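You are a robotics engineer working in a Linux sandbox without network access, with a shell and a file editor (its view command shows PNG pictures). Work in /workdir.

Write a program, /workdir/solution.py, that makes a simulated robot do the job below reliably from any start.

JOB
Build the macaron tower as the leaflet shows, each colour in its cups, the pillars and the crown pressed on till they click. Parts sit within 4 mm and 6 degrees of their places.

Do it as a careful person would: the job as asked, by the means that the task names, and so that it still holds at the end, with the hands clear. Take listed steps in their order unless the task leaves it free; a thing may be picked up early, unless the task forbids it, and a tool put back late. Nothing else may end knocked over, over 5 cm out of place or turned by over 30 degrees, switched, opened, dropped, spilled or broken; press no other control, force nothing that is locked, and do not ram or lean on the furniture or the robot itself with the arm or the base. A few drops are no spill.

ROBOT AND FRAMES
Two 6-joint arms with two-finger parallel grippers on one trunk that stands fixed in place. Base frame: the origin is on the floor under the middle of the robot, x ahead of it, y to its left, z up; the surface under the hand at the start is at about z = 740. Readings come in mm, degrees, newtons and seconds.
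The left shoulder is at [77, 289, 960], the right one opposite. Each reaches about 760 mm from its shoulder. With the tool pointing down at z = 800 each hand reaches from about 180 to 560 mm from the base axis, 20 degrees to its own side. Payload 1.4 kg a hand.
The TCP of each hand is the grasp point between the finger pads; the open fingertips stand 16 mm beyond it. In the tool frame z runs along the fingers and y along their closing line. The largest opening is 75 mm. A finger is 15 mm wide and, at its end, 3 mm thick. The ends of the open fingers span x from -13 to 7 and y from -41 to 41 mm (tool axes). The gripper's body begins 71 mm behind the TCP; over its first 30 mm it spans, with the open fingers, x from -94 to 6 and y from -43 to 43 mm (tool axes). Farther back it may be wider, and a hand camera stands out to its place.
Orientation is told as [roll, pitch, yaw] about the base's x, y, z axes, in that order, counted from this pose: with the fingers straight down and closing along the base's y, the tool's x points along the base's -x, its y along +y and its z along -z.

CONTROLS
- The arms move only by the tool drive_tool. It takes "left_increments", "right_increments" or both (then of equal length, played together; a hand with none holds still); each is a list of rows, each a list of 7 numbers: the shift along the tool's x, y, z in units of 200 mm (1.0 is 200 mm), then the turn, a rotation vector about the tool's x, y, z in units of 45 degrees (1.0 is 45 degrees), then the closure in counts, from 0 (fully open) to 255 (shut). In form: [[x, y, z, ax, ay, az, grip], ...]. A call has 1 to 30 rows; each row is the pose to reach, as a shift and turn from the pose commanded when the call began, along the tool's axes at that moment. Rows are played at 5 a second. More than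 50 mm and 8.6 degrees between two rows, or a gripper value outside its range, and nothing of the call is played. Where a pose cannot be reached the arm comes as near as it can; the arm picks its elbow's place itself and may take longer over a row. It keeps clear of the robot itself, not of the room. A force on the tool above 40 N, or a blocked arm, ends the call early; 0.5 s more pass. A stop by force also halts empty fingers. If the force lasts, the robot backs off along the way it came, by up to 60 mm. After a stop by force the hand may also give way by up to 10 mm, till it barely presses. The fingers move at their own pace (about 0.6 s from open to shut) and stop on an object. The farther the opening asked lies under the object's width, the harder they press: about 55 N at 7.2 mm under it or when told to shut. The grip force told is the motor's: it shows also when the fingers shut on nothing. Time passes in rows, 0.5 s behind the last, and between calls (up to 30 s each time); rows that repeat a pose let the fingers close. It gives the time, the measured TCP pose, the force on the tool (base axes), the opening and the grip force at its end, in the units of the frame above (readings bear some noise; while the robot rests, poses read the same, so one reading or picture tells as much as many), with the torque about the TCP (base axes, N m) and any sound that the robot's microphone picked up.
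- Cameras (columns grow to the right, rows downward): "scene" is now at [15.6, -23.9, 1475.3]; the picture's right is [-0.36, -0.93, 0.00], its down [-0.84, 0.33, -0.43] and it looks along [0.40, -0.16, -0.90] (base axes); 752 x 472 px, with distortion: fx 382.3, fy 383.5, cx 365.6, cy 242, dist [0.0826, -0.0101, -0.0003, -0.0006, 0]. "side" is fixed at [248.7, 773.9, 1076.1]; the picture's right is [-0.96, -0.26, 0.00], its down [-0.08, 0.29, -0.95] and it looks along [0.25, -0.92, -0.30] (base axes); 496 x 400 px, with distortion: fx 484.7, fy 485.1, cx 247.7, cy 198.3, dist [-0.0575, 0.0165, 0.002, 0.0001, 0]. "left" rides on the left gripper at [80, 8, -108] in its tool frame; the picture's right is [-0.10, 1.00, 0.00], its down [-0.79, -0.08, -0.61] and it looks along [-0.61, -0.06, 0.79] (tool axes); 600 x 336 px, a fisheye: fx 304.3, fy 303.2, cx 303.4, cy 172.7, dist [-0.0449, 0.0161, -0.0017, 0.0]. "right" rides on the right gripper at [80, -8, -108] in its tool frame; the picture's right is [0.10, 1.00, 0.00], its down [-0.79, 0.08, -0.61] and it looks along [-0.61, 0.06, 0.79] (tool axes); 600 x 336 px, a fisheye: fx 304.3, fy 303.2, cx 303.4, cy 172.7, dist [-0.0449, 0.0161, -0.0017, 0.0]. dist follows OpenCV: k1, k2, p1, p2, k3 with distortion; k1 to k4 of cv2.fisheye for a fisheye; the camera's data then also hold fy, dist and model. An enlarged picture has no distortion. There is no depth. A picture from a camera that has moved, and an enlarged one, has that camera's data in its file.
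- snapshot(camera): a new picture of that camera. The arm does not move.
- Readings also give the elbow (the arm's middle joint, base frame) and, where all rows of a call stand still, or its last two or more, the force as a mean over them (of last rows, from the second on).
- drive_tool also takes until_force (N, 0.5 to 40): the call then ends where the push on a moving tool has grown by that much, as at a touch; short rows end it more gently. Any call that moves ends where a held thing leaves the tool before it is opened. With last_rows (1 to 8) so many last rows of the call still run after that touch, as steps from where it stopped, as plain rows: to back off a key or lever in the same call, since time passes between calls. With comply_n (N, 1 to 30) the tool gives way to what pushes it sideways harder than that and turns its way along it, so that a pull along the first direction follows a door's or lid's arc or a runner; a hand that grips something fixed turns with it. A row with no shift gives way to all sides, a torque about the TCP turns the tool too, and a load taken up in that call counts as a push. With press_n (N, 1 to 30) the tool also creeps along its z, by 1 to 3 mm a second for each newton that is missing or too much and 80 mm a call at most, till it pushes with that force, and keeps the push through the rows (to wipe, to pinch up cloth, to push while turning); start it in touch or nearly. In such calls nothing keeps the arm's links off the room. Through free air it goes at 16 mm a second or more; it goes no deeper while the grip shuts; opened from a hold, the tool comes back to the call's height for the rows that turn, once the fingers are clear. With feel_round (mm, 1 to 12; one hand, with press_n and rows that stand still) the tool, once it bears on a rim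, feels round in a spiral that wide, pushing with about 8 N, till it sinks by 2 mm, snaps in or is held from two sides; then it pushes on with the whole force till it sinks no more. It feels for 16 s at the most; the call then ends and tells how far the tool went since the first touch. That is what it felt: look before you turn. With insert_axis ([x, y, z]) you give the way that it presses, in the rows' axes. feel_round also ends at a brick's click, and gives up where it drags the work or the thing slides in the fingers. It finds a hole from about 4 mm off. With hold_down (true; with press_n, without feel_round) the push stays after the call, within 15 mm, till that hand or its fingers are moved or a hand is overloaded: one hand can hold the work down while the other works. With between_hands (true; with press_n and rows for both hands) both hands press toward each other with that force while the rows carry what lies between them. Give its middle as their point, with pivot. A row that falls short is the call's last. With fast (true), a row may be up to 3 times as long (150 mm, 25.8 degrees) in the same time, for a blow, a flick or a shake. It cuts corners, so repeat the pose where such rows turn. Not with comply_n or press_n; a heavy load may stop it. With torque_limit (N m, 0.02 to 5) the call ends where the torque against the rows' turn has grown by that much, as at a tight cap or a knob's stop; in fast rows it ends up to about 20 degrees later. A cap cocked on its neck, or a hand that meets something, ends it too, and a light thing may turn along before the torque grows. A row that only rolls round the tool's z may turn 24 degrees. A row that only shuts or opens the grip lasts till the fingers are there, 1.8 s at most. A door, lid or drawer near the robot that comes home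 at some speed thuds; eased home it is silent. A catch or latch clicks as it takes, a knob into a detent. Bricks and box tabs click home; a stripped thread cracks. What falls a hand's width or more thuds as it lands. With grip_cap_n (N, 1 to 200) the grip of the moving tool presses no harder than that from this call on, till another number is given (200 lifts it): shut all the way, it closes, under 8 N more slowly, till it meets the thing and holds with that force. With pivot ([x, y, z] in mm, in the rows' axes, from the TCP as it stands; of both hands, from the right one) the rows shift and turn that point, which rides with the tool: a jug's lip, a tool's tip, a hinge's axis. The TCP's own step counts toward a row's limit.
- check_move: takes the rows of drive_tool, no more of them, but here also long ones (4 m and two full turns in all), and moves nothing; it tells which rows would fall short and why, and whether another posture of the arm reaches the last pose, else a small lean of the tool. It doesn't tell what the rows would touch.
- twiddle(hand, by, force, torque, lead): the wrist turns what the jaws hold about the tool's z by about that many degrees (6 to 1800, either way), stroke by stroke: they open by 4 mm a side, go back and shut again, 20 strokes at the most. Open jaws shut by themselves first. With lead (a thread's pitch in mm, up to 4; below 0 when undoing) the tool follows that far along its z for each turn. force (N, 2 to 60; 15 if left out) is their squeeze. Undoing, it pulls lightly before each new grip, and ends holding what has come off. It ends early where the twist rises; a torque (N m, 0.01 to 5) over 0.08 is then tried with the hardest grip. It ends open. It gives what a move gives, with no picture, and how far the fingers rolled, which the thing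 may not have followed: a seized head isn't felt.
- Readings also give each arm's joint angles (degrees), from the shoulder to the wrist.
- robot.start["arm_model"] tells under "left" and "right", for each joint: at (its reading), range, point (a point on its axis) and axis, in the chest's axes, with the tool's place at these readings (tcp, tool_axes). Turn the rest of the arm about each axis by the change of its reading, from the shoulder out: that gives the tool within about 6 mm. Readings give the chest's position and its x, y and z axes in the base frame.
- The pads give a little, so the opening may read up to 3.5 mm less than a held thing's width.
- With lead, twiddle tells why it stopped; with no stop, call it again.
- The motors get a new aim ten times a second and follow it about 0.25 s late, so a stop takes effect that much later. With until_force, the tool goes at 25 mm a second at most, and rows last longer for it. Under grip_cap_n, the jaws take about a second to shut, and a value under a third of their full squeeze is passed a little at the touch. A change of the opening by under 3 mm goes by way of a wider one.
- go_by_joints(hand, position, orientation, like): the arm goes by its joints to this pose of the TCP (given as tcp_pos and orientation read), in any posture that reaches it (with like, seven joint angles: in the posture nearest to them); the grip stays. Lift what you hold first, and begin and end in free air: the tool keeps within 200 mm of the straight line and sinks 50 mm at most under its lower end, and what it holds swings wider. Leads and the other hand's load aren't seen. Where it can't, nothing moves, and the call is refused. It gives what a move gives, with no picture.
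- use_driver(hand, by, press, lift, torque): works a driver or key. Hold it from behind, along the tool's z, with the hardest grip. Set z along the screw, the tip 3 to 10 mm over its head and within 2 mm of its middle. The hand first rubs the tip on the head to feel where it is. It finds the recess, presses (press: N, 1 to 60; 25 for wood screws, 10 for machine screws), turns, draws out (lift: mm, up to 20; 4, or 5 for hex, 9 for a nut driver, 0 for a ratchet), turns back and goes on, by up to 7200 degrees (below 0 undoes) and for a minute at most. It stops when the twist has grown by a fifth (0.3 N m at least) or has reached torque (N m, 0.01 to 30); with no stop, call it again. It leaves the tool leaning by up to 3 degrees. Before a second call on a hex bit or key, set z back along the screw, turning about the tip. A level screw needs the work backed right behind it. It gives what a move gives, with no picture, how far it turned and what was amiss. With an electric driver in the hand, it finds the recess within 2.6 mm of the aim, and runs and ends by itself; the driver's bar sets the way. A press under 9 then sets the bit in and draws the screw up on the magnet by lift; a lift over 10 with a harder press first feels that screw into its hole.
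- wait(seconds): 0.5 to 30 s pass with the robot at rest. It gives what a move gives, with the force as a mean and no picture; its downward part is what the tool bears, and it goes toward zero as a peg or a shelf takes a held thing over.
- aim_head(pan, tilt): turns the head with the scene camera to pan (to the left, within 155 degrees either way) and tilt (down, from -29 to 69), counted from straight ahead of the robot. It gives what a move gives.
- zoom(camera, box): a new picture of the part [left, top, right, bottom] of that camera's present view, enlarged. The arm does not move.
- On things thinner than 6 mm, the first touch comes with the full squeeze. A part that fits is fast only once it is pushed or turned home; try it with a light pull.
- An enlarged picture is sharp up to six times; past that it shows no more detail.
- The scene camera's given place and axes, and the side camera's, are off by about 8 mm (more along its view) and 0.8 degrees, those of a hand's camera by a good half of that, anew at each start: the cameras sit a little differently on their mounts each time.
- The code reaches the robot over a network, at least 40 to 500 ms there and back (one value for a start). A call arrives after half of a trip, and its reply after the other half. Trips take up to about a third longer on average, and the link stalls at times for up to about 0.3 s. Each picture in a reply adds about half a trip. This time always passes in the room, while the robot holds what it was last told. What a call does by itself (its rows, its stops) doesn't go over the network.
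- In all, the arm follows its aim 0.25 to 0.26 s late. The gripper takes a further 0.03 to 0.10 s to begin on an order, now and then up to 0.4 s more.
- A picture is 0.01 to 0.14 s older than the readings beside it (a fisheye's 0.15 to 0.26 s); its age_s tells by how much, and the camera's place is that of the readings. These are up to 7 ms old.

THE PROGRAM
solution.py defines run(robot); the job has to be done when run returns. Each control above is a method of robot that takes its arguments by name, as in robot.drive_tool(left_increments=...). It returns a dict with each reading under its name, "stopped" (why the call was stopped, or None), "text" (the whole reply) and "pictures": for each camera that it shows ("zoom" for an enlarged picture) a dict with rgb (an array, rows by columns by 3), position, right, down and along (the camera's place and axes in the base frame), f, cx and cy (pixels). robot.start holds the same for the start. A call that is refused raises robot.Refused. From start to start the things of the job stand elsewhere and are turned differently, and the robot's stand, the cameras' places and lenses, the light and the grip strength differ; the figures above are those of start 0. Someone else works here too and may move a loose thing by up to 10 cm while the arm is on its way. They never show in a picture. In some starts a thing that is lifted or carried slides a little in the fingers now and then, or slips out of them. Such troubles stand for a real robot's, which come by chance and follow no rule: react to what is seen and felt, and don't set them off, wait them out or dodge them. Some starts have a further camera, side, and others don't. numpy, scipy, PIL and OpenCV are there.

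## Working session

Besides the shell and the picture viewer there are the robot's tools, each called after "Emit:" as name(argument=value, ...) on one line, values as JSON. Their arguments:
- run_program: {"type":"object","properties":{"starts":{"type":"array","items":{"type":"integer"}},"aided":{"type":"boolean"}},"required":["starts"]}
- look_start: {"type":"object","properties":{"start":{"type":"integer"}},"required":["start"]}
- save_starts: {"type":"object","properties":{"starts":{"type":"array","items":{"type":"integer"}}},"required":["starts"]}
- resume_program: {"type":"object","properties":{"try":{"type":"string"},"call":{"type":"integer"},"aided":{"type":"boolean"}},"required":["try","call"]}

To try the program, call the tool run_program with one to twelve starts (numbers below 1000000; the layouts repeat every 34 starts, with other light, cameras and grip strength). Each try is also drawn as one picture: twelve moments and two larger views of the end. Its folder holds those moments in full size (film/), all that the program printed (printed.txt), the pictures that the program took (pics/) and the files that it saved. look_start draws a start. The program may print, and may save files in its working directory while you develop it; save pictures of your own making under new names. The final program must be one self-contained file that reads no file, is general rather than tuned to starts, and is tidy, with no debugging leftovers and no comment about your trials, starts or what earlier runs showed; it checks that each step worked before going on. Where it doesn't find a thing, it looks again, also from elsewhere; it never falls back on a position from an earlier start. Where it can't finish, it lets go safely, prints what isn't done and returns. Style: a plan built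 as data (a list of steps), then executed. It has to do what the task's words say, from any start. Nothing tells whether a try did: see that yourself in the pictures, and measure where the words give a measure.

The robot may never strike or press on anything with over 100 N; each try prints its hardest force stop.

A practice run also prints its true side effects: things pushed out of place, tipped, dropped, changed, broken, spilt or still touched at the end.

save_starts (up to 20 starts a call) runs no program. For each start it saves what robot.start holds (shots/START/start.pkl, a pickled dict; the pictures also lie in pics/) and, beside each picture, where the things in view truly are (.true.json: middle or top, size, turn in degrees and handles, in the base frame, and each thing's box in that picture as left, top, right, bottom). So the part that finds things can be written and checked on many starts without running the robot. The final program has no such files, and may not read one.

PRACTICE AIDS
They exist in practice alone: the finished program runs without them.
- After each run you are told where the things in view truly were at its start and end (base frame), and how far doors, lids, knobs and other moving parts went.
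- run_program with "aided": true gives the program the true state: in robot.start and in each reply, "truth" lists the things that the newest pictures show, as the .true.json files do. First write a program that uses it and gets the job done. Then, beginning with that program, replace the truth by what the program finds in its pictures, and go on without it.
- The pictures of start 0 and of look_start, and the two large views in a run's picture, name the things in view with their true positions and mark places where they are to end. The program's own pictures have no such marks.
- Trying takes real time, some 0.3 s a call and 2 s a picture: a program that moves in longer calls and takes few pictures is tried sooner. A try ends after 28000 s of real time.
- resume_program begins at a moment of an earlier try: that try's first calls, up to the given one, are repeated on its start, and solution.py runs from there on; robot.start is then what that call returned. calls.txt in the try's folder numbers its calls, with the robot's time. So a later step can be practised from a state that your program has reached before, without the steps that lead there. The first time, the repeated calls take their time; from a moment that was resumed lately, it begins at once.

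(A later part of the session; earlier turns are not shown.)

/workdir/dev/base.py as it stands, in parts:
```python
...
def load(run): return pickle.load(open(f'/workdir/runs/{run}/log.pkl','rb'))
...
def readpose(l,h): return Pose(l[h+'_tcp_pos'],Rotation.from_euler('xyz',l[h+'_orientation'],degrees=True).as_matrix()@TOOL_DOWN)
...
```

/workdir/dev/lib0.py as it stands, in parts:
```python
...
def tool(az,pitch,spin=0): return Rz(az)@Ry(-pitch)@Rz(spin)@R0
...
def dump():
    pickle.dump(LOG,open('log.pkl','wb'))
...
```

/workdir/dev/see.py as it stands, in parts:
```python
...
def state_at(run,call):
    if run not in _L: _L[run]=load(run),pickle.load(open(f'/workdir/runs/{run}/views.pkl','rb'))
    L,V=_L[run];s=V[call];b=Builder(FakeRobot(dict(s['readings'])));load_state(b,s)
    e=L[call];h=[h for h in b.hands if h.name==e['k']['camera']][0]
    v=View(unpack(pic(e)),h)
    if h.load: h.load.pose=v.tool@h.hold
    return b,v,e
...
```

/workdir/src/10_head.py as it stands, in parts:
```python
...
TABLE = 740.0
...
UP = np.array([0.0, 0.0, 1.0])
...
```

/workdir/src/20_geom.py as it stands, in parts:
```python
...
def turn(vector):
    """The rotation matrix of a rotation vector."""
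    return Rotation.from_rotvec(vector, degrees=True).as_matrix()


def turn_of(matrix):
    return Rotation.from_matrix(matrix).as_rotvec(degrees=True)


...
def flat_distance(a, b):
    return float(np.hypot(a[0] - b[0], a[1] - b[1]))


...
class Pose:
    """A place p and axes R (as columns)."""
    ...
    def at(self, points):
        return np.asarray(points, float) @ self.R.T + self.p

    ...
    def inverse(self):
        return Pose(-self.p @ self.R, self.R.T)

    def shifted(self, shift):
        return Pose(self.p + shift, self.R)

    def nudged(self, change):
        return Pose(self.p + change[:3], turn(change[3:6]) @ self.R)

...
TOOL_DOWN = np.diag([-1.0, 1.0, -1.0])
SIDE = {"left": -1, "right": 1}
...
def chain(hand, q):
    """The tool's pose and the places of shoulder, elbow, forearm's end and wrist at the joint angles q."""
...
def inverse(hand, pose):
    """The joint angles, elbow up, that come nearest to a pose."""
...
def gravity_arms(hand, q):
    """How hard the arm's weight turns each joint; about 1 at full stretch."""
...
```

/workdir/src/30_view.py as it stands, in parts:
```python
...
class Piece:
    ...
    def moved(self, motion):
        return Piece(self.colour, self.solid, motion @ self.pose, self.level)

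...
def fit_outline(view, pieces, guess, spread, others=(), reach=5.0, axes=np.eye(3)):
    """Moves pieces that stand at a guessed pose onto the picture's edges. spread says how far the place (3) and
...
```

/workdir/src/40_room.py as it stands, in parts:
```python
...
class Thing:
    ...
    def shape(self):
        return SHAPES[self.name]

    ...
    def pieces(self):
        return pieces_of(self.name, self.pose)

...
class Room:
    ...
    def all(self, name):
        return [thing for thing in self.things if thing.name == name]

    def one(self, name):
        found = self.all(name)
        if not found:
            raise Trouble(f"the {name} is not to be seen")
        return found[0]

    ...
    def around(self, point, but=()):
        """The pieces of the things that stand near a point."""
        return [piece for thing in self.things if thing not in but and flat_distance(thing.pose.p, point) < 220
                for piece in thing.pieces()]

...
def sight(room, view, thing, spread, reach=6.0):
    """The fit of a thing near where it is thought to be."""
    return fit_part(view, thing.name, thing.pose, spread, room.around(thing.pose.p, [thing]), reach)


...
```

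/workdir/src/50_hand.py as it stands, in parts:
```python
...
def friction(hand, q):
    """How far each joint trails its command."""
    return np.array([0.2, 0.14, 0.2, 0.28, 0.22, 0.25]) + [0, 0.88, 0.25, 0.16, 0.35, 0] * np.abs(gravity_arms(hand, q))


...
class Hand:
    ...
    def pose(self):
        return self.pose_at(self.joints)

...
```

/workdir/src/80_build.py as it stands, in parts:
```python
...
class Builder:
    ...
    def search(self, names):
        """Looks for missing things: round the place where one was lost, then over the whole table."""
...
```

View /workdir/dev/t.png

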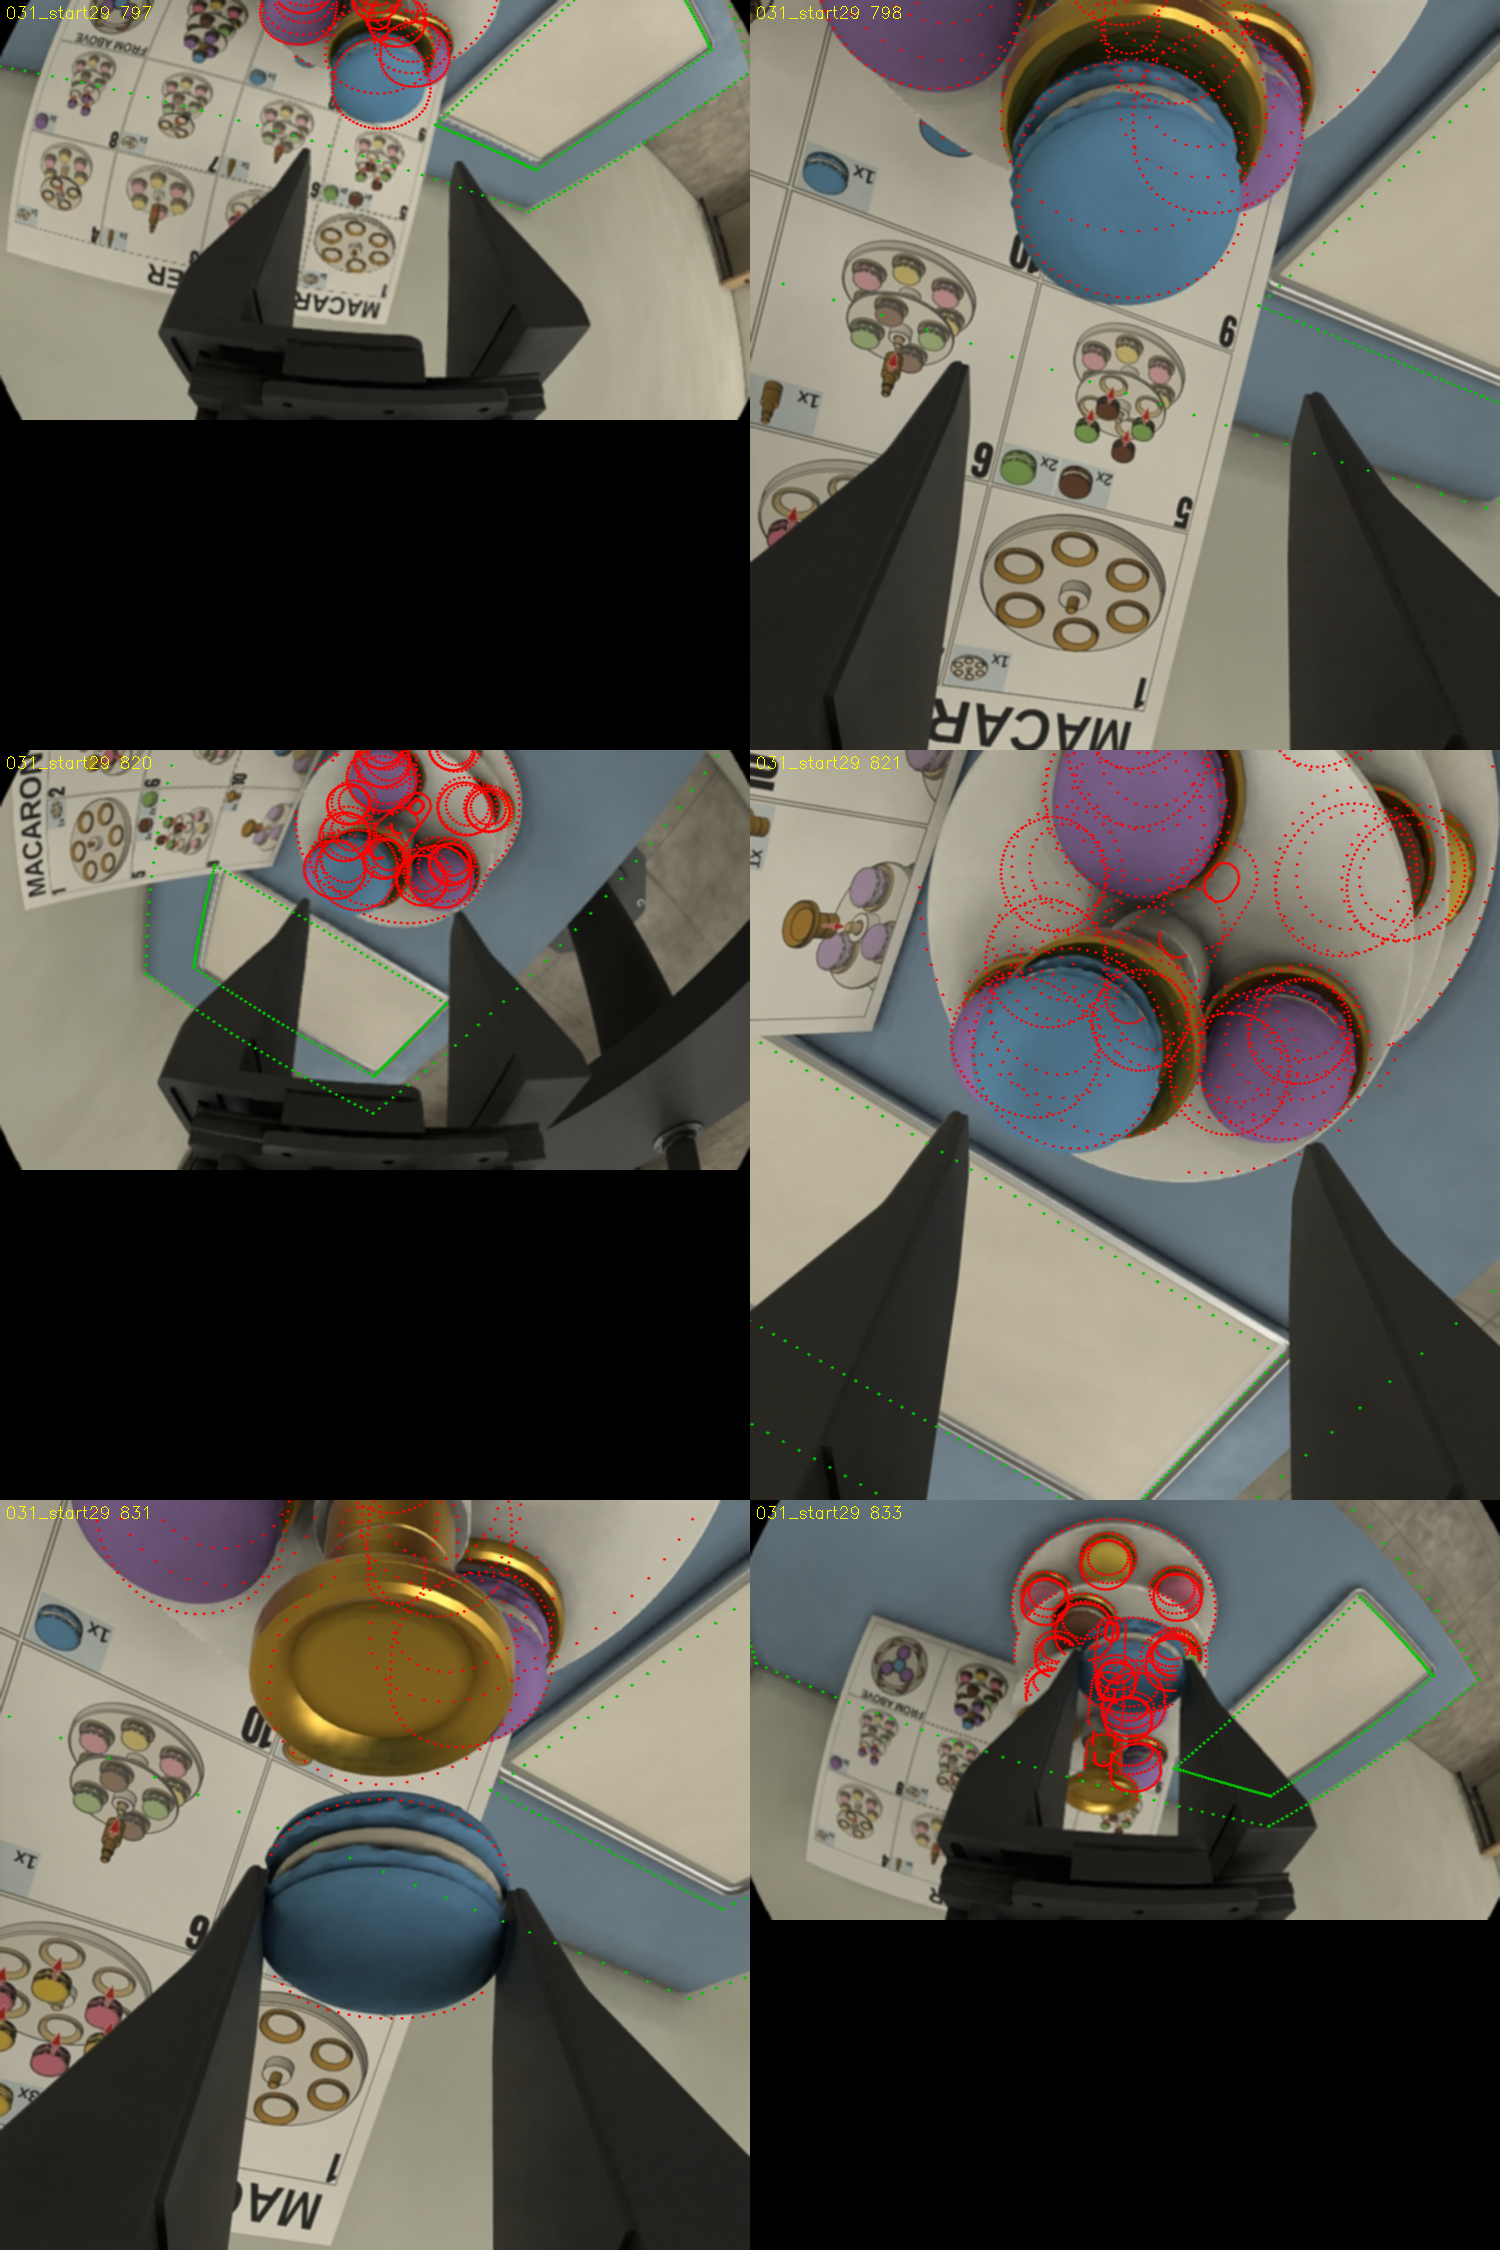

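```bash
cd /workdir && awk '/STEP 4 /{f=1} f' runs/031_start17/notes.txt | grep -v "^ \|^Trace\|settled\|jaw" | awk 'NR>84' | head -40 | cut -c1-150; python3 - <<'E'
import pickle
L=pickle.load(open('runs/031_start17/log.pkl','rb'))
last=None
for i,e in enumerate(L):
    t=[(x['centre'],x.get('tilt')) for x in (e['r'].get('truth') or []) if 'pink' in x['name'] and not (x['centre'][2]>768 and x['centre'][1]<-150)]
    if i>184 and t and t!=last: print(i,t,end='; ');last=t
E
```

```text
[327]   located pink [ 0.8 -9.6  1.5 -0.1]
[327]   dragged to [707.9  35.8 743.6]
[327]  DRAG pink [707.9  35.8 743.6] left lean 50 cost 1.9 -> [704.3  63.6 743.6]
[332]   located pink [-1.2  1.2 -3.6 -0.1]
[335]   touch [ 2.5 -0.7  5.8 -0.4 -0.7 -0. ] F [-2.4  0.3  2.5]
[336]   touch [ 2.4 -2.7  6.5 -0.5 -1.   0.3] F [ 3.9 -1.5 -1.3]
[338]   MOVED pink [704.7  52.8 739.9] [705.9  38.6 740.2]
[338]   located pink [  1.2 -14.2   0.3   0.7]
[338]   dragged to [705.9  38.6 740.2]
[338]  DRAG pink [705.9  38.6 740.2] left lean 50 cost 1.5 -> [705.9  66.6 740.2]
[343]   located pink [ 0.1 -4.7  2.2 -0. ]
[346]   touch [ 2.  -1.5  4.9 -0.4 -0.4 -0.1] F [-3.5  2.4  1.1]
[347]   touch [ 3.1 -1.1  6.5 -0.3 -1.2  0.3] F [ 4.2 -2.2 -1.6]
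[349]   located pink [ 0.6 -7.9  0.6  0.1]
[349]   dragged to [706.5  42.  743. ]
[349]  DRAG pink [706.5  42.  743. ] left lean 50 cost 1.5 -> [706.5  70.  743. ]
[352]   located pink [-1.  -3.1 -0.2  0.2]
[355]   touch [ 2.  -1.3  4.8 -0.3 -0.6 -0.2] F [-2.9  1.6  1.5]
[356]   touch [ 2.8 -0.3  6.3 -0.2 -1.1  0.2] F [ 3.6 -2.4 -0.8]
[358]   located pink [-0.4 -8.7  0.5 -0.2]
[358]   dragged to [705.1  46.2 743.2]
[358]  DRAG pink [705.1  46.2 743.2] left lean 50 cost 1.5 -> [705.1  74.2 743.2]
[361]   located pink [-1.1 -3.1 -0.4 -0. ]
[364]   touch [ 2.4 -1.8  6.  -0.2 -0.6 -0.1] F [-1.4  1.3  0.5]
[365]   touch [ 3.7 -0.7  5.9 -0.2 -1.1  0.3] F [ 3.7 -2.1 -2.4]
[367]   located pink [ 0.6 -9.8  0.4  0.1]
[367]   dragged to [704.5  49.3 743.2]
[367]  DRAG pink [704.5  49.3 743.2] left lean 50 cost 1.5 -> [704.5  77.3 743.2]
[370]   located pink [-1.1 -3.1 -0.5 -0.1]
[373]   touch [ 2.8  0.4  5.6  0.1 -0.7  0.2] F [-3.1  0.3  1.3]
[374]   touch [ 2.4 -1.5  6.1 -0.4 -1.1  0.5] F [ 2.2 -2.5 -1.3]
[376]   located pink [ 1.  -9.4  0.5 -0.1]
[376]   dragged to [704.4  52.8 743.2]
[376]  DRAG pink [704.4  52.8 743.2] left lean 50 cost 1.5 -> [704.4  80.8 743.2]
[379]   located pink [-1.1 -2.7 -0.7  0.1]
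[382]   touch [ 2.1  1.   4.9 -0.1 -0.7  0.2] F [-1.6  0.   0.9]
[383]   touch [ 3.8 -0.2  6.7 -0.4 -1.1  0.2] F [ 4.9 -2.1 -1.1]
[385]   located pink [  0.7 -10.8   0.7  -0.3]
[385]   dragged to [704.   55.3 743.2]
[385]   !! TROUBLE in attempt : the pink does not come within reach
185 [([721.0, -47.0, 753.0], 0)]; 191 [([721.0, -46.0, 753.0], 1)]; 192 [([705.0, -38.0, 753.0], 0)]; 208 [([706.0, -37.0, 753.0], 0)]; 209 [([706.0, -26.0, 753.0], 0)]; 217 [([707.0, -26.0, 753.0], 0)]; 218 [([706.0, -21.0, 753.0], 1)]; 219 [([706.0, -21.0, 753.0], 0)]; 226 [([707.0, -21.0, 753.0], 0)]; 227 [([707.0, -17.0, 753.0], 1)]; 228 [([707.0, -17.0, 753.0], 0)]; 236 [([708.0, -17.0, 753.0], 0)]; 237 [([709.0, -9.0, 753.0], 0)]; 238 [([709.0, -10.0, 753.0], 0)]; 245 [([710.0, -9.0, 753.0], 0)]; 246 [([708.0, -2.0, 753.0], 0)]; 258 [([706.0, 5.0, 753.0], 0)]; 267 [([702.0, 14.0, 753.0], 0)]; 276 [([701.0, 24.0, 753.0], 0)]; 284 [([701.0, 24.0, 753.0], 1)]; 285 [([700.0, 28.0, 753.0], 0)]; 294 [([699.0, 33.0, 753.0], 0)]; 302 [([699.0, 33.0, 753.0], 1)]; 303 [([698.0, 36.0, 753.0], 0)]; 313 [([698.0, 35.0, 753.0], 0)]; 314 [([698.0, 36.0, 753.0], 0)]; 325 [([698.0, 38.0, 753.0], 0)]; 336 [([697.0, 40.0, 753.0], 0)]; 347 [([697.0, 44.0, 753.0], 0)]; 356 [([696.0, 48.0, 753.0], 0)]; 365 [([695.0, 51.0, 753.0], 0)]; 374 [([695.0, 55.0, 753.0], 0)]; 383 [([695.0, 58.0, 753.0], 0)]; 394 [([695.0, 61.0, 753.0], 0)]; 403 [([694.0, 66.0, 753.0], 0)]; 416 [([703.0, 65.0, 768.0], 2)]; 417 [([710.0, 62.0, 865.0], 9)]; 418 [([377.0, 18.0, 813.0], 2)]; 419 [([380.0, 15.0, 816.0], 2)]; 421 [([385.0, 12.0, 793.0], 3)]; 422 [([386.0, 10.0, 780.0], 4)]; 423 [([413.0, -5.0, 764.0], 90)]; 
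```

```bash
cd /workdir && awk -F'[][]' '$2>=403 && $2<=440' runs/031_start17/notes.txt | grep -v "^ \|^Trace" | head -40 | cut -c1-150; python3 dev/see.py 031_start17 379 385 412 419 420
```

```text
[403]   touch [ 2.6 -0.5  5.5 -0.1 -0.9  0.4] F [ 3.8 -1.7 -1.7]
[405]   located pink [ 0.2 -8.5  0.  -0.2]
[405]   dragged to [703.4  64.2 743.2]
[405]  take pink [703.4  64.2 743.2] left lean 49 cost 13.9 -> [383.  20. 744.]
[406]   jaw 55.0 [-0.6 -0.7 -0.6]
[409]   located pink [ 5.7 -0.9 -1.8  0.2]
[414]   settled 4 [ 6.3 -1.7 22.5]
[415]   touch [ 1.7  0.7 -1.3  0.2 -0.   0.1] F [ 2.8 -1.8 -0.3]
[416]   jaw 0 [11.9 -3.6 30.8]
[417]   held w 39.5 off [-17.1   4.6 -29.3]
[420]   !! TROUBLE in sight_load : the pink does not show between the fingers
[422]   touch [ 2.2 -3.4  2.5 -0.6 -0.6  0. ] F [0.5 1.4 0.3]
[423]   jaw 55.0 [ 3.3 -1.7  3. ]
[424]  take pink [389.9  13.9 746.4] right lean 0 cost 0.2 -> [ 406.8 -225.2  762.8]
[426]   jaw 55.0 [0.2 0.3 0. ]
[432]   !! TROUBLE in locate : the pink is not where it was
[432]  SEARCH ['pink']
[435]  take pink [425.5 -11.8 744. ] right lean 0 cost 0.3 -> [ 406.8 -225.2  762.8]Traceback (most recent call last):
  File "/workdir/dev/see.py", line 32, in <module>
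    else: ims.append(annotated(run,int(a),1.25))
                     ~~~~~~~~~^^^^^^^^^^^^^^^^^
  File "/workdir/dev/see.py", line 15, in annotated
    b,v,e=state_at(run,call)
          ~~~~~~~~^^^^^^^^^^
  File "/workdir/dev/see.py", line 9, in state_at
    L,V=_L[run];s=V[call];b=Builder(FakeRobot(dict(s['readings'])));load_state(b,s)
                  ~^^^^^^
KeyError: 412
```

```bash
cd /workdir && cat dev/jt.py; python3 dev/jt.py 031_start17 left 406 419 | cut -c1-220
```

```text
# jt.py RUN hand a b : commanded against measured joints (commanded pose integrated from the start)
exec(open('/workdir/dev/base.py').read())
np.set_printoptions(precision=1,suppress=True,linewidth=200)
run,h,a,b=sys.argv[1],sys.argv[2],int(sys.argv[3]),int(sys.argv[4])
L=load(run);C=readpose(L[0]['r'],h)
for i,e in enumerate(L[1:b+1],1):
    rows=e.get('k',{}).get(h+'_increments')
    if rows:
        C0=C;C=C0@Pose(np.array(rows[-1][:3])*200,turn(np.array(rows[-1][3:6])*45));r=e['r']
        if 'commanded pose is now' in r['text']: C=readpose(r,h)
        if i>=a:
            q=np.array(r[h+'_joint angles'])[[0,1,3,4,5,6]]
            print(i,len(rows),'q',q,'cmd-q',inverse(h,C)-q,'fric',friction(h,q)[1:4].round(2),'pos',np.array(r[h+'_tcp_pos']),'cmd-pos',C.p-r[h+'_tcp_pos'],'F',r[h+'_contact_force'])
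406 4 q [ 23.6  65.9  60.3   6.1  91.7 -90.9] cmd-q [-0.  -0.   0.1  0.   0.1  0.1] fric [1.  0.4 0.4] pos [694.3  76.1 810.4] cmd-pos [0.4 0.8 0.8] F [0.3, -0.6, 0.0]
407 19 q [20.9 77.2 30.1 27.2 94.1 -1.4] cmd-q [-0.3 -0.1  1.7 -0.8  0.   0.4] fric [1.  0.4 0.4] pos [689.8  73.  803.3] cmd-pos [-1.7  4.5 -8. ] F [2.2, -1.0, 0.5]
408 3 q [20.7 77.7 29.6 27.8 94.   0.8] cmd-q [-0.2 -0.3  1.6 -1.1  0.2  0.4] fric [1.  0.4 0.4] pos [688.6  74.7 799.5] cmd-pos [-0.4  2.  -4.9] F [1.1, 0.1, 1.0]
410 7 q [20.6 84.2 24.5 24.5 94.1  1.1] cmd-q [-0.1  0.   1.3 -0.3  0.1  0.3] fric [1.  0.4 0.4] pos [699.4  71.5 768.8] cmd-pos [-3.6  2.2 -8.4] F [0.7, -0.7, 1.1]
411 4 q [20.6 84.9 24.9 26.1 93.8  0.8] cmd-q [-0.1 -0.7  0.9 -0.8 -0.1  0.1] fric [1.  0.4 0.4] pos [690.2  74.7 754. ] cmd-pos [ 1.6 -0.4  3.6] F [-3.9, 1.2, 1.9]
412 5 q [20.6 82.4 25.7 24.6 94.1  1.2] cmd-q [-0.1 -0.4  0.1 -0.3  0.1  0.2] fric [1.  0.4 0.4] pos [700.1  70.4 781.2] cmd-pos [2.2 1.1 4.2] F [3.2, -1.2, -1.2]
413 5 q [20.6 85.8 22.1 27.4 93.8  1. ] cmd-q [-0.1 -1.1  3.3 -2.  -0.1 -0.1] fric [1.  0.4 0.4] pos [693.   73.4 759.7] cmd-pos [-1.5  1.1 -4.9] F [2.6, -1.5, 0.0]
414 4 q [20.6 80.7 28.1 22.8 94.   0.9] cmd-q [-0.1  1.1 -2.6  0.8  0.2 -0. ] fric [1.  0.4 0.4] pos [702.6  70.5 788.8] cmd-pos [ 3.7 -0.   3.2] F [-6.0, 3.2, -0.1]
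415 8 q [20.6 87.3 20.4 26.6 94.1  0.9] cmd-q [-0.1 -0.2  0.3 -0.6  0.1 -0. ] fric [1.  0.4 0.4] pos [697.   72.9 756. ] cmd-pos [2.2 0.2 2. ] F [2.8, -1.8, -0.3]
416 3 q [20.5 86.7 17.  26.8 94.1  0.9] cmd-q [ 0.1  2.8 -2.5  2.   0.1  0.1] fric [1.  0.4 0.4] pos [709.7  68.4 786.1] cmd-pos [ -6.5   1.8 -19.5] F [-0.5, 1.2, 1.0]
417 8 q [20.5 76.8 20.7 27.2 94.   1. ] cmd-q [ 0.1 -1.1  0.3 -0.4  0.2  0. ] fric [1.  0.4 0.4] pos [719.4  64.9 874.7] cmd-pos [ 1.5 -1.2 12.2] F [4.2, -1.4, -1.8]
418 24 q [ 38.9  19.4 135.1 -22.8  84.8  -6.5] cmd-q [ 0.  -0.3 -0.8 -1.  -0.3 -0.2] fric [0.6 0.4 0.4] pos [378.2  30.3 820.8] cmd-pos [ 6.9 -6.7  9.8] F [-1.8, 1.0, -1.3]
```

```bash
cd /workdir && cat > dev/y7.py <<'E'
exec(open('/workdir/dev/base.py').read())
np.set_printoptions(precision=2,suppress=True,linewidth=200)
for a in sys.argv[1:]:
    run,h=a.split(':');L=load(run);C=readpose(L[0]['r'],h);C00=C;seq=[]
    for i,e in enumerate(L[1:],1):
        rows=e.get('k',{}).get(h+'_increments')
        if not rows: continue
        r=e['r']
        if 'commanded pose is now' in r['text'] or 'out of reach' in r['text'] or len(seq)>230: break
        P=[C@Pose(np.array(w[:3])*200,turn(np.array(w[3:6])*45)) for w in rows];C=P[-1]
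        q=np.array(r[h+'_joint angles'])[[0,1,3,4,5,6]];f=inverse(h,readpose(r,h));q=f if abs(f-q).max()<.2 else q
        seq.append((P[-12:],q,np.linalg.norm(r[h+'_contact_force']),i,rows[-1][6]!=rows[0][6] or len(rows)<=3))
    G=[np.abs(gravity_arms(h,s[1])) for s in seq];Gs=[gravity_arms(h,s[1]) for s in seq];F=[friction(h,s[1]) for s in seq]
    def res(x,keep=False):
        T=C00.nudged(x[:6])@C00.inverse();out=[];prev=seq[0][1]
        for (P,q,force,i,jaw),f,g in zip(seq,F,Gs):
            f=f*x[6:12];p=prev.copy()
            for c in P[::-1][::2][::-1]:
                c=inverse(h,T@c)+x[12:18]*g;p=np.clip(p,c-f,c+f)
            out.append(q-p);prev=q
        out=np.array(out)
        return out if keep else np.r_[(out[[s[1][2]>40 and not s[4] for s in seq]]/[.15,.3,.25,.3,.3,.3]).ravel(),x[12:18]]
    x0=np.r_[np.zeros(6),np.ones(6),np.zeros(6)]
    x=least_squares(res,x0,loss='soft_l1',diff_step=1e-3,x_scale=1,max_nfev=12,jac=lambda x:np.array([(res(x+.02*e)-r0)/.02 for r0 in [res(x)] for e in np.eye(18)]).T).x
    print(a,len(seq),'start R',turn_of(C00.R@TOOL_DOWN),'off',x[:6],'fric',x[6:12],'sag',x[12:])
    for n,y in(('raw',x0),('fit',x)):
        o=res(y,True);m=np.array([s[1][2]>40 and not s[4] for s in seq]);print('  ',n,'mad',np.median(abs(o[m]),0),'p90',np.percentile(abs(o[m]),90,0),'| stretched',np.median(abs(o[[s[1][2]<40 for s in seq]]),0))
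E
time python3 dev/y7.py 031_start17:left 031_start17:right 031_start29:right 031_start4:right
```

```text
031_start17:left 202 start R [ 0.7  0.5 -0.3] off [ 0.07 -0.44  0.54  0.04 -0.06  0.01] fric [0.84 0.97 0.82 0.91 0.95 0.96] sag [-0.    0.02  0.18 -0.27  0.15  0.  ]
   raw mad [0.07 0.15 0.26 0.26 0.12 0.08] p90 [0.17 0.33 0.63 0.64 0.33 0.29] | stretched [0.04 0.71 1.18 1.   0.11 0.09]
   fit mad [0.07 0.14 0.23 0.25 0.12 0.08] p90 [0.16 0.33 0.55 0.61 0.3  0.23] | stretched [0.03 0.82 1.05 0.92 0.1  0.09]
031_start17:right 231 start R [-0.1 -0.4  0.1] off [ 0.16 -0.05 -0.74 -0.05  0.04  0.02] fric [0.91 1.08 0.75 0.77 0.63 0.91] sag [ 0.    0.08  0.06 -0.07 -0.05  0.  ]
   raw mad [0.06 0.23 0.23 0.26 0.11 0.1 ] p90 [0.16 0.5  0.72 0.65 0.27 0.26] | stretched [0.06 0.45 0.54 0.51 0.09 0.07]
   fit mad [0.06 0.19 0.25 0.18 0.08 0.1 ] p90 [0.15 0.45 0.75 0.63 0.22 0.27] | stretched [0.06 0.48 0.48 0.57 0.08 0.07]
031_start29:right 231 start R [ 0.5 -0.  -0.1] off [ 0.67  0.46  0.39  0.03 -0.    0.06] fric [0.75 1.05 0.97 0.82 1.04 0.83] sag [-0.   -0.04  0.45 -0.2   0.1   0.  ]
   raw mad [0.07 0.22 0.27 0.29 0.07 0.07] p90 [0.16 0.61 0.75 0.73 0.16 0.27] | stretched [0.04 0.4  0.28 0.29 0.04 0.02]
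   fit mad [0.05 0.19 0.26 0.28 0.07 0.08] p90 [0.14 0.54 0.66 0.74 0.17 0.27] | stretched [0.08 0.2  0.3  0.38 0.05 0.02]
031_start4:right 231 start R [-0.1  0.7  0.2] off [ 0.2  -0.48 -0.4  -0.04  0.08  0.1 ] fric [1.01 1.   0.81 0.99 1.27 1.25] sag [ 0.    0.1   0.2  -0.01 -0.07  0.  ]
   raw mad [0.06 0.24 0.24 0.18 0.09 0.11] p90 [0.16 0.55 0.75 0.64 0.3  0.3 ] | stretched [0.05 1.17 1.47 1.07 0.08 0.07]
   fit mad [0.05 0.15 0.19 0.18 0.08 0.09] p90 [0.15 0.44 0.57 0.54 0.3  0.31] | stretched [0.04 0.75 1.42 1.1  0.08 0.07]
real	0m20.779s
user	0m23.410s
sys	0m0.161s
```

```bash
cd /workdir && cat > dev/y8.py <<'E'
exec(open('/workdir/dev/base.py').read())
np.set_printoptions(precision=2,suppress=True,linewidth=200)
D=[]
for run in sorted(glob.glob('/workdir/runs/03[01]_*')):
  run=os.path.basename(run);L=load(run)
  for h in SIDE:
    C=readpose(L[0]['r'],h);prev=None
    for i,e in enumerate(L[1:],1):
        rows=e.get('k',{}).get(h+'_increments')
        if not rows: continue
        r=e['r']
        if 'commanded pose is now' in r['text'] or 'out of reach' in r['text']: break
        P=[C@Pose(np.array(w[:3])*200,turn(np.array(w[3:6])*45)) for w in rows];c0=inverse(h,C);C=P[-1]
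        q=np.array(r[h+'_joint angles'])[[0,1,3,4,5,6]];f=inverse(h,readpose(r,h));q=f if abs(f-q).max()<.2 else q
        F=friction(h,q);p=(q if prev is None else prev).copy();cs=np.array([inverse(h,c) for c in P])
        for c in cs: p=np.clip(p,c-F,c+F)
        D.append(dict(run=run,h=h,i=i,q=q,prev=prev if prev is not None else q,p=p,c=cs[-1],c0=c0,cs=cs,F=F,force=r[h+'_contact_force'],jaw=rows[-1][6]!=rows[0][6],grip=rows[-1][6],n=len(rows),cp=C.p,rp=np.array(r[h+'_tcp_pos'])));prev=q
pickle.dump(D,open('/workdir/dev/moves.pkl','wb'));print(len(D))
E
time python3 dev/y8.py; cat > dev/y9.py <<'E'
import pickle,numpy as np
np.set_printoptions(precision=2,suppress=True,linewidth=200)
D=pickle.load(open('/workdir/dev/moves.pkl','rb'))
A=lambda k:np.array([d[k] for d in D])
q,p,c,F,prev,jaw=A('q'),A('p'),A('c'),A('F'),A('prev'),A('jaw');res=q-p;s=np.round((c-p)/F,2);mv=p-prev
for lo,hi in((0,28),(28,33),(33,40),(40,55),(55,80),(80,120),(120,180)):
    m=(q[:,2]>lo)&(q[:,2]<=hi)&~jaw;print('bend',lo,hi,m.sum(),'median',np.median(res[m],0),'mad',np.median(abs(res[m]),0))
for j in (1,2,3):
  print('joint',j)
  for lo,hi in((0.001,.3),(.3,1),(1,3),(3,10),(10,200)):
    o=[]
    for sg in(1,-1):
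        m=(q[:,2]>55)&~jaw&(abs(mv[:,j])>lo)&(abs(mv[:,j])<=hi)&(s[:,j]==sg);o.append('%+d n%4d med %5.2f mad %.2f'%(sg,m.sum(),np.median(res[m,j]),np.median(abs(res[m,j]-np.median(res[m,j])))))
    print('   move',lo,hi,*o,sep=' | ')
  ok=(q[:,2]>55)&~jaw&(abs(s[:,j])==1)&(abs(mv[:,j])>.1)&(abs(res[:,j])<1);k=np.where(ok[1:]&ok[:-1]&(abs(mv[1:,j])<10))[0]
  for same in(1,-1):
    kk=k[s[k,j]*s[k+1,j]==same];print('   same' if same>0 else '   opposite',len(kk),'corr %.2f'%np.corrcoef(res[kk,j],res[kk+1,j])[0,1])
E
python3 dev/y9.py
```

```text
7052
bend 0 28 111 median [ 0.    0.01  0.17 -0.11 -0.03  0.  ] mad [0.06 0.92 1.47 0.84 0.08 0.07]
bend 28 33 82 median [-0.01  0.31 -0.1  -0.12 -0.04 -0.01] mad [0.06 0.46 0.95 0.46 0.08 0.08]
bend 33 40 184 median [-0.01  0.2  -0.05 -0.03 -0.   -0.01] mad [0.05 0.43 0.7  0.46 0.08 0.07]
bend 40 55 1214 median [ 0.    0.15  0.02 -0.03 -0.01 -0.01] mad [0.06 0.25 0.39 0.33 0.08 0.08]
bend 55 80 1659 median [ 0.01  0.15  0.07 -0.01 -0.    0.01] mad [0.06 0.23 0.33 0.3  0.08 0.08]
bend 80 120 2149 median [ 0.01  0.13  0.05 -0.03  0.01 -0.01] mad [0.08 0.19 0.21 0.2  0.09 0.11]
bend 120 180 647 median [-0.    0.1   0.05  0.03  0.   -0.01] mad [0.09 0.18 0.14 0.2  0.09 0.11]
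joint 1
   move | 0.001 | 0.3 | +1 n 191 med  0.25 mad 0.17 | -1 n 108 med  0.04 mad 0.12
   move | 0.3 | 1 | +1 n 509 med  0.16 mad 0.18 | -1 n 258 med  0.24 mad 0.15
   move | 1 | 3 | +1 n 642 med  0.07 mad 0.18 | -1 n 197 med  0.18 mad 0.19
   move | 3 | 10 | +1 n 462 med  0.09 mad 0.16 | -1 n 675 med  0.19 mad 0.16
   move | 10 | 200 | +1 n 537 med  0.13 mad 0.17 | -1 n 530 med  0.08 mad 0.16
   same 1293 corr 0.37
   opposite 724 corr 0.34
joint 2
   move | 0.001 | 0.3 | +1 n 205 med  0.16 mad 0.19 | -1 n 110 med -0.10 mad 0.21
   move | 0.3 | 1 | +1 n 496 med  0.05 mad 0.23 | -1 n 294 med -0.08 mad 0.26
   move | 1 | 3 | +1 n 605 med  0.03 mad 0.28 | -1 n 343 med  0.01 mad 0.21
   move | 3 | 10 | +1 n 506 med  0.07 mad 0.24 | -1 n 506 med  0.06 mad 0.23
   move | 10 | 200 | +1 n 673 med  0.06 mad 0.19 | -1 n 445 med  0.15 mad 0.25
   same 1177 corr 0.39
   opposite 849 corr 0.17
joint 3
   move | 0.001 | 0.3 | +1 n  82 med  0.03 mad 0.13 | -1 n 102 med -0.21 mad 0.28
   move | 0.3 | 1 | +1 n 136 med  0.07 mad 0.24 | -1 n 194 med -0.16 mad 0.27
   move | 1 | 3 | +1 n 278 med  0.09 mad 0.30 | -1 n 876 med  0.01 mad 0.25
   move | 3 | 10 | +1 n 591 med  0.01 mad 0.19 | -1 n 844 med -0.04 mad 0.25
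   move | 10 | 200 | +1 n 580 med -0.07 mad 0.18 | -1 n 594 med  0.01 mad 0.20
   same 1329 corr 0.36
   opposite 765 corr 0.25
real	0m5.442s
user	0m5.194s
sys	0m0.339s
```

```bash
cd /workdir && cat > dev/y9.py <<'E'
exec(open('/workdir/dev/base.py').read())
np.set_printoptions(precision=2,suppress=True,linewidth=200)
D=pickle.load(open('/workdir/dev/moves.pkl','rb'))
R=[]
for n,d in enumerate(D):
    s=(d['c']-d['p'])/d['F']
    if d['jaw'] or abs(s[1:4]).min()<.99 or abs(d['p']-d['prev'])[1:4].min()<.8 or len(d['cs'])<4 or np.linalg.norm(d['force'])>9: continue
    h=d['h'];r=d['q']-d['p']
    def wr(q):
        t,J,ax=chain(h,q);v=J[2]-J[0];return np.array([np.linalg.norm(v),np.degrees(np.arctan2(np.hypot(v[0],v[1]),v[2])),q[1]+q[2]+q[3]])
    e=wr(d['c']+r)-wr(d['c']);cs=np.vstack([d['c0'],d['cs']]);W=np.array([wr(c) for c in cs])
    R.append(np.r_[d['q'][2],e,W[-1]-W[-3],W[-1]-W[0],r[1:4]])
R=np.array(R);print(len(R))
for lo,hi in((0,33),(33,45),(45,60),(60,90),(90,180)):
    m=(R[:,0]>lo)&(R[:,0]<=hi);X=R[m];print(lo,hi,m.sum(),'span err mm, elev deg, pitch deg: med',np.median(X[:,1:4],0),'mad',np.median(abs(X[:,1:4]-np.median(X[:,1:4],0)),0))
    print('    corr with last motion',[round(np.corrcoef(np.clip(X[:,1+k],-2,2),np.sign(X[:,4+k]))[0,1],2) for k in range(3)],'joint corr',np.corrcoef(np.clip(X[:,10:13],-2,2).T)[[0,0,1],[1,2,2]])
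E
python3 dev/y9.py
```

```text
3330
0 33 82 span err mm, elev deg, pitch deg: med [0.06 0.28 0.18] mad [0.54 0.38 0.42]
    corr with last motion [np.float64(0.22), np.float64(0.5), np.float64(-0.02)] joint corr [-0.8   0.73 -0.87]
33 45 243 span err mm, elev deg, pitch deg: med [0.08 0.18 0.17] mad [0.6  0.13 0.2 ]
    corr with last motion [np.float64(0.16), np.float64(0.01), np.float64(-0.1)] joint corr [-0.81  0.69 -0.82]
45 60 630 span err mm, elev deg, pitch deg: med [-0.07  0.18  0.21] mad [0.57 0.12 0.19]
    corr with last motion [np.float64(-0.02), np.float64(-0.14), np.float64(-0.12)] joint corr [-0.62  0.53 -0.78]
60 90 965 span err mm, elev deg, pitch deg: med [-0.14  0.2   0.2 ] mad [0.64 0.12 0.16]
    corr with last motion [np.float64(0.12), np.float64(-0.06), np.float64(-0.09)] joint corr [-0.44  0.1  -0.78]
90 180 1410 span err mm, elev deg, pitch deg: med [-0.25  0.14  0.18] mad [0.57 0.12 0.13]
    corr with last motion [np.float64(-0.0), np.float64(-0.04), np.float64(-0.19)] joint corr [-0.12 -0.27 -0.72]
```

```bash
cd /workdir && cat > dev/y10.py <<'E'
exec(open('/workdir/dev/base.py').read())
from collections import Counter
n=0
for run in sorted(glob.glob('/workdir/runs/0[123]*')):
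    run=os.path.basename(run)
    try: L=load(run)
    except Exception: continue
    picks=0;ev=[];last={}
    for i,e in enumerate(L):
        r=e['r']
        if r.get('stopped'): ev.append((i,r['stopped'][:50]))
        hd=r.get('heard') or ''
        if re.search('thud|clat|fall',hd): ev.append((i,hd[:60]))
        for h in SIDE:
            rows=e.get('k',{}).get(h+'_increments')
            if rows:
                w=r[h+'_grip_width']
                if rows[-1][6]==255 and rows[0][6]==255 and last.get(h,0)>15 and w<last[h]-8: ev.append((i,'LOST %.0f->%.0f'%(last[h],w)))
                if rows[-1][6]==255 and rows[0][6]!=255 and w>15: picks+=1
                last[h]=w if rows[-1][6]==255 else 0
    n+=picks
    if ev: print(run,picks,ev[:4])
print(n)
E
python3 dev/y10.py | cut -c1-260; grep -h "  load" runs/03[01]*/notes.txt | awk '{gsub(/[][]/," ");x=$3;z=$5; if (x*x+z*z>9 || $7*$7>25) print}' | head -40 | tr '\n' ';' | sed 's/  */ /g'
```

```text
 491 load -2.2 0.2 -2.5 0. 0. -0. ; 572 load 1.3 0.3 6.6 0.1 -1. 0.1 ; 275 load -1.9 -0. -3.6 -0. -0.8 -0. ; 431 load -2.2 -0. -2.7 -0. -0.4 0. ; 605 load -3.8 0.1 -9.2 -0.5 3.5 1.5 ; 133 load 0.8 -0.1 -3.3 -0. -2.1 0. ; 305 load 0.5 -0.2 5.3 -0.1 0.3 -0.1 ; 430 load -5.8 -0.4 -2.4 -0. 0.5 0.2 ; 514 load 2.9 -0.1 4.6 -0.1 0.5 0.4 ; 549 load 2.5 -0.1 2.7 0.1 -0.3 -0.1 ; 655 load 0.1 -0.8 -5.2 0.8 -7. -5.6 ; 74 load -0.1 -0. -4. -0. -2.2 -0. ; 234 load -2.4 0.2 -1.9 0. 1.4 0. ; 351 load -1. 0.4 -3.3 0.1 -0.8 -0. ; 327 load -1. -0.7 -3.8 -8.9 1.2 -18.6 ; 97 load -3. 0.1 -1.3 0. 1.7 -0. ; 239 load 2.7 0.6 -6.7 -1.1 0.6 -0.2 ; 276 load -2.4 0.2 -2.3 0. -0.4 -0. ; 99 load -4.6 0.3 -4.3 -0.1 0.1 2. ; 154 load -1.9 0.5 10.7 0.1 19.2 -0.8 ; 791 load 0.2 -0.9 -6.1 0.9 -6.3 -6.5 ; 219 load -3.4 0.4 -6.3 0.2 -3.3 0.4 ; 150 load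 -0.2 0.2 10.5 0.2 -0.8 0.2 ; 316 load 0.8 0.3 -2.9 0. -2.2 0. ; 447 load -1.7 0.1 -2.5 0. -0.5 -0. ; 282 load -1.1 -0.1 -3.4 -0. -0.9 0. ; 371 load 2. -0.2 3.5 -0.1 0.5 -0. ;Traceback (most recent call last):
  File "/workdir/dev/y10.py", line 17, in <module>
    w=r[h+'_grip_width']
      ~^^^^^^^^^^^^^^^^^
KeyError: 'right_grip_width'
```

```bash
cd /workdir && sed -i "s/            if rows:/            if rows and h+'_grip_width' in r:/" dev/y10.py && python3 dev/y10.py | cut -c1-300
```

```text
020_start8 16 [(278, 'stopped in row 7 (right hand): the held thing left'), (278, 'LOST 40->13')]
024_start29 14 [(150, 'stopped in row 7 (right hand): the held thing left'), (150, 'LOST 39->15')]
767
```

```bash
cd /workdir && cat > dev/y11.py <<'E'
import sys,glob;A=sys.argv[1:];sys.argv=sys.argv[:1]
exec(open('/workdir/dev/see.py').read())
np.set_printoptions(precision=1,suppress=True,linewidth=200)
for run in A:
    S=pickle.load(open(f'/workdir/runs/{run}/states.pkl','rb'));c0=[c for c,s in S.items() if s['step']==18]
    if not c0: continue
    V=pickle.load(open(f'/workdir/runs/{run}/views.pkl','rb'))
    for c in [c for c in sorted(V) if c>c0[0]][:16]:
        b,v,e=state_at(run,c);room=b.room;crown=room.one('crown');blue=room.all('blue')
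        if flat_distance(v.tool.p,crown.pose.p)>150: continue
        deck=room.deck;parts=[t for t in room.things if t.built and (t.pose.p[2]>=deck.pose.p[2] or t.shape.colour=='gold')]
        level=deck.pose.shifted((TABLE-room.one('base').pose.p[2])*UP);pieces=[p.moved(level@deck.pose.inverse()) for t in parts for p in t.pieces()]
        f=fit_outline(v,pieces,level,[4,4,2.5,.3,.3,4],room.around(deck.pose.p,parts),4.)
        top=(f.pose@deck.pose.inverse()@crown.pose).at(40*UP)
        g=sight(room,v,crown,[4,4,2.5,.3,.3,.1],5.)
        o=f'{run} {c} {e["c"][:4]} {"held" if v.hand.load else "    "} tower {f.share:.2f} {f.count:3d} {top} crown {g.share:.2f} {g.count:3d} {g.pose.at(40*UP)}'
        if blue and not v.hand.load and flat_distance(blue[0].pose.p,crown.pose.p)<20:
            t=blue[0];t.pose=Pose([*t.pose.p[:2],g.pose.p[2]+39.5]);k=sight(room,v,t,[3,3,.3,.5,.5,.1],5.);o+=f' blue {k.share:.2f} {k.count} {k.pose.p-g.pose.at(39.5*UP)}'
        print(o)
E
python3 dev/y11.py 031_start29 031_start4 031_start7 031_start8 031_start9 031_start13 031_start15
```

```text
031_start29 790 snap held tower 0.87 149 [ 519.  -109.5  943.9] crown 0.94  49 [ 519.8 -108.8  942.9]
031_start29 791 zoom held tower 0.83 114 [ 518.7 -109.3  944.8] crown 0.90  43 [ 519.1 -109.   943.8]
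031_start29 797 snap      tower 0.91  91 [ 518.6 -108.3  944.4] crown 0.76  16 [ 518.6 -108.4  944. ] blue 0.76 55 [4.6 0.6 0.1]
031_start29 798 zoom      tower 0.75  65 [ 518.7 -108.   944.3] crown 0.79  15 [ 518.5 -108.2  944.6] blue 0.76 55 [4.4 0.4 0.2]
031_start29 800 snap      tower 0.85  98 [ 518.2 -107.9  944.1] crown 0.92  22 [ 518.2 -107.9  944.3] blue 0.71 51 [3.9 0.2 0.2]
031_start29 806 snap held tower 0.75 116 [ 519.9 -108.8  942.7] crown 0.79  45 [ 520.  -108.4  942.5]
031_start29 807 zoom held tower 0.85 105 [ 519.6 -108.5  943.3] crown 0.87  41 [ 519.4 -108.5  943.4]
031_start29 817 snap      tower 0.89  82 [ 519.6 -107.4  942.6] crown 0.89  17 [ 518.6 -107.7  943.2] blue 0.79 57 [3.4 0.6 0.2]
031_start29 818 zoom      tower 0.33  24 [ 519.4 -105.9  942.6] crown 0.59  10 [ 519.  -106.6  942.5] blue 0.53 38 [3.3 0.1 0.1]
031_start29 820 snap      tower 0.65 145 [ 517.7 -108.   946.2] crown 1.00  20 [ 517.8 -107.   944. ] blue 0.85 61 [2.9 1.2 0.1]
031_start29 821 zoom      tower 0.26  54 [ 517.6 -106.4  943.5] crown 0.66  19 [ 517.5 -108.2  946.7] blue 0.88 63 [2.6 0.8 0. ]
031_start29 824 snap      tower 0.17  17 [ 519.5 -109.   944.3] crown 0.48  10 [ 518.9 -109.5  946.5] blue 0.99 71 [ 1.5 -0.7  0.1]
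031_start29 830 snap held tower 0.26  38 [ 519.9 -108.9  942.8] crown 0.56  32 [ 519.9 -108.2  943.8]
031_start29 831 zoom held tower 0.23  27 [ 520.6 -106.5  942. ] crown 0.59  30 [ 520.6 -107.2  942.3]
031_start4 582 snap held tower 0.73 157 [ 476.5 -191.8  942.9] crown 0.95  55 [ 479.6 -190.7  940.7]
031_start4 583 zoom held tower 0.85 162 [ 477.7 -191.   943.1] crown 0.92  56 [ 479.2 -190.5  941.5]
031_start4 589 snap      tower 0.75 117 [ 477.  -191.1  943.3] crown 0.95  36 [ 478.1 -190.6  942.7] blue 0.92 66 [-0.8  0.1  0. ]
031_start4 590 zoom      tower 0.87 120 [ 477.  -190.7  943.8] crown 0.82  28 [ 478.  -190.3  943. ] blue 0.97 70 [-0.6  0.2  0.1]
031_start7 411 snap held tower 0.98 176 [ 325.4 -243.2  946. ] crown 0.86  12 [ 326.6 -243.6  945.1]
031_start7 412 zoom held tower 0.79 159 [ 326.  -243.5  946.6] crown 0.93  14 [ 327.1 -243.8  944.9]
031_start7 418 snap      tower 0.96 221 [ 325.1 -241.5  945.4] crown 0.76  16 [ 326.  -241.9  945.9] blue 0.90 65 [-0.5  0.9  0.1]
031_start7 419 zoom      tower 0.79 199 [ 325.8 -241.9  945.8] crown 0.86  18 [ 326.6 -242.3  944.9] blue 0.93 67 [-0.3  0.7  0.1]
031_start8 520 snap held tower 0.78 177 [ 412.3 -306.3  944.2] crown 0.94  47 [ 416.1 -305.4  941.7]
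031_start8 521 zoom held tower 0.78 176 [ 413.7 -305.5  944.2] crown 0.92  47 [ 415.4 -305.2  942.8]
031_start8 527 snap      tower 0.81 165 [ 411.8 -306.2  943.5] crown 0.94  32 [ 414.4 -305.6  943.6] blue 0.72 52 [-1.4 -0.4 -0.1]
031_start8 528 zoom      tower 0.77 155 [ 413.3 -305.3  943.6] crown 0.86  31 [ 414.5 -305.3  943.1] blue 0.96 69 [-0.6 -0.2  0. ]
031_start9 526 snap held tower 0.74 157 [ 365.  -193.7  944.9] crown 1.00  41 [ 369.  -192.5  942.4]
031_start9 527 zoom held tower 0.67 146 [ 366.2 -193.   944.8] crown 0.93  40 [ 368.5 -192.3  943. ]
031_start9 533 snap      tower 0.74 148 [ 364.8 -193.   944.8] crown 0.94  32 [ 367.7 -192.   944.5] blue 0.65 47 [-2.1 -0.9 -0.1]
031_start9 534 zoom      tower 0.69 136 [ 366.3 -192.2  944.7] crown 0.92  33 [ 367.7 -191.7  944. ] blue 0.94 68 [-0.8 -0.5 -0. ]
031_start13 436 snap held tower 0.88 213 [ 377.6 -218.7  943. ] crown 0.97  34 [ 379.4 -218.   941.4]
031_start13 437 zoom held tower 0.86 205 [ 378.2 -218.2  943.3] crown 0.95  35 [ 379.3 -217.7  942.2]
031_start13 443 snap      tower 0.87 200 [ 377.5 -217.8  943.5] crown 0.87  26 [ 378.8 -217.2  942.9] blue 0.88 63 [-0.8 -0.5  0. ]
031_start13 444 zoom      tower 0.87 193 [ 378.  -217.2  943.5] crown 0.93  28 [ 378.8 -216.8  942.9] blue 0.90 65 [-0.6 -0.6  0.1]
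031_start15 515 snap held tower 0.87 195 [ 344.6 -210.   946. ] crown 1.00  17 [ 348.  -209.1  945.9]
031_start15 516 zoom held tower 0.74 161 [ 345.2 -209.5  946.4] crown 0.77  17 [ 347.7 -208.8  945. ]
031_start15 522 snap      tower 0.84 198 [ 344.  -208.6  946.6] crown 0.72  13 [ 347.1 -208.   946.6] blue 0.62 45 [-2.6 -0.8  0. ]
031_start15 523 zoom      tower 0.75 170 [ 344.7 -208.1  946.6] crown 0.79  15 [ 347.2 -207.5  945.4] blue 0.89 64 [-1.4 -0.8  0.1]
```

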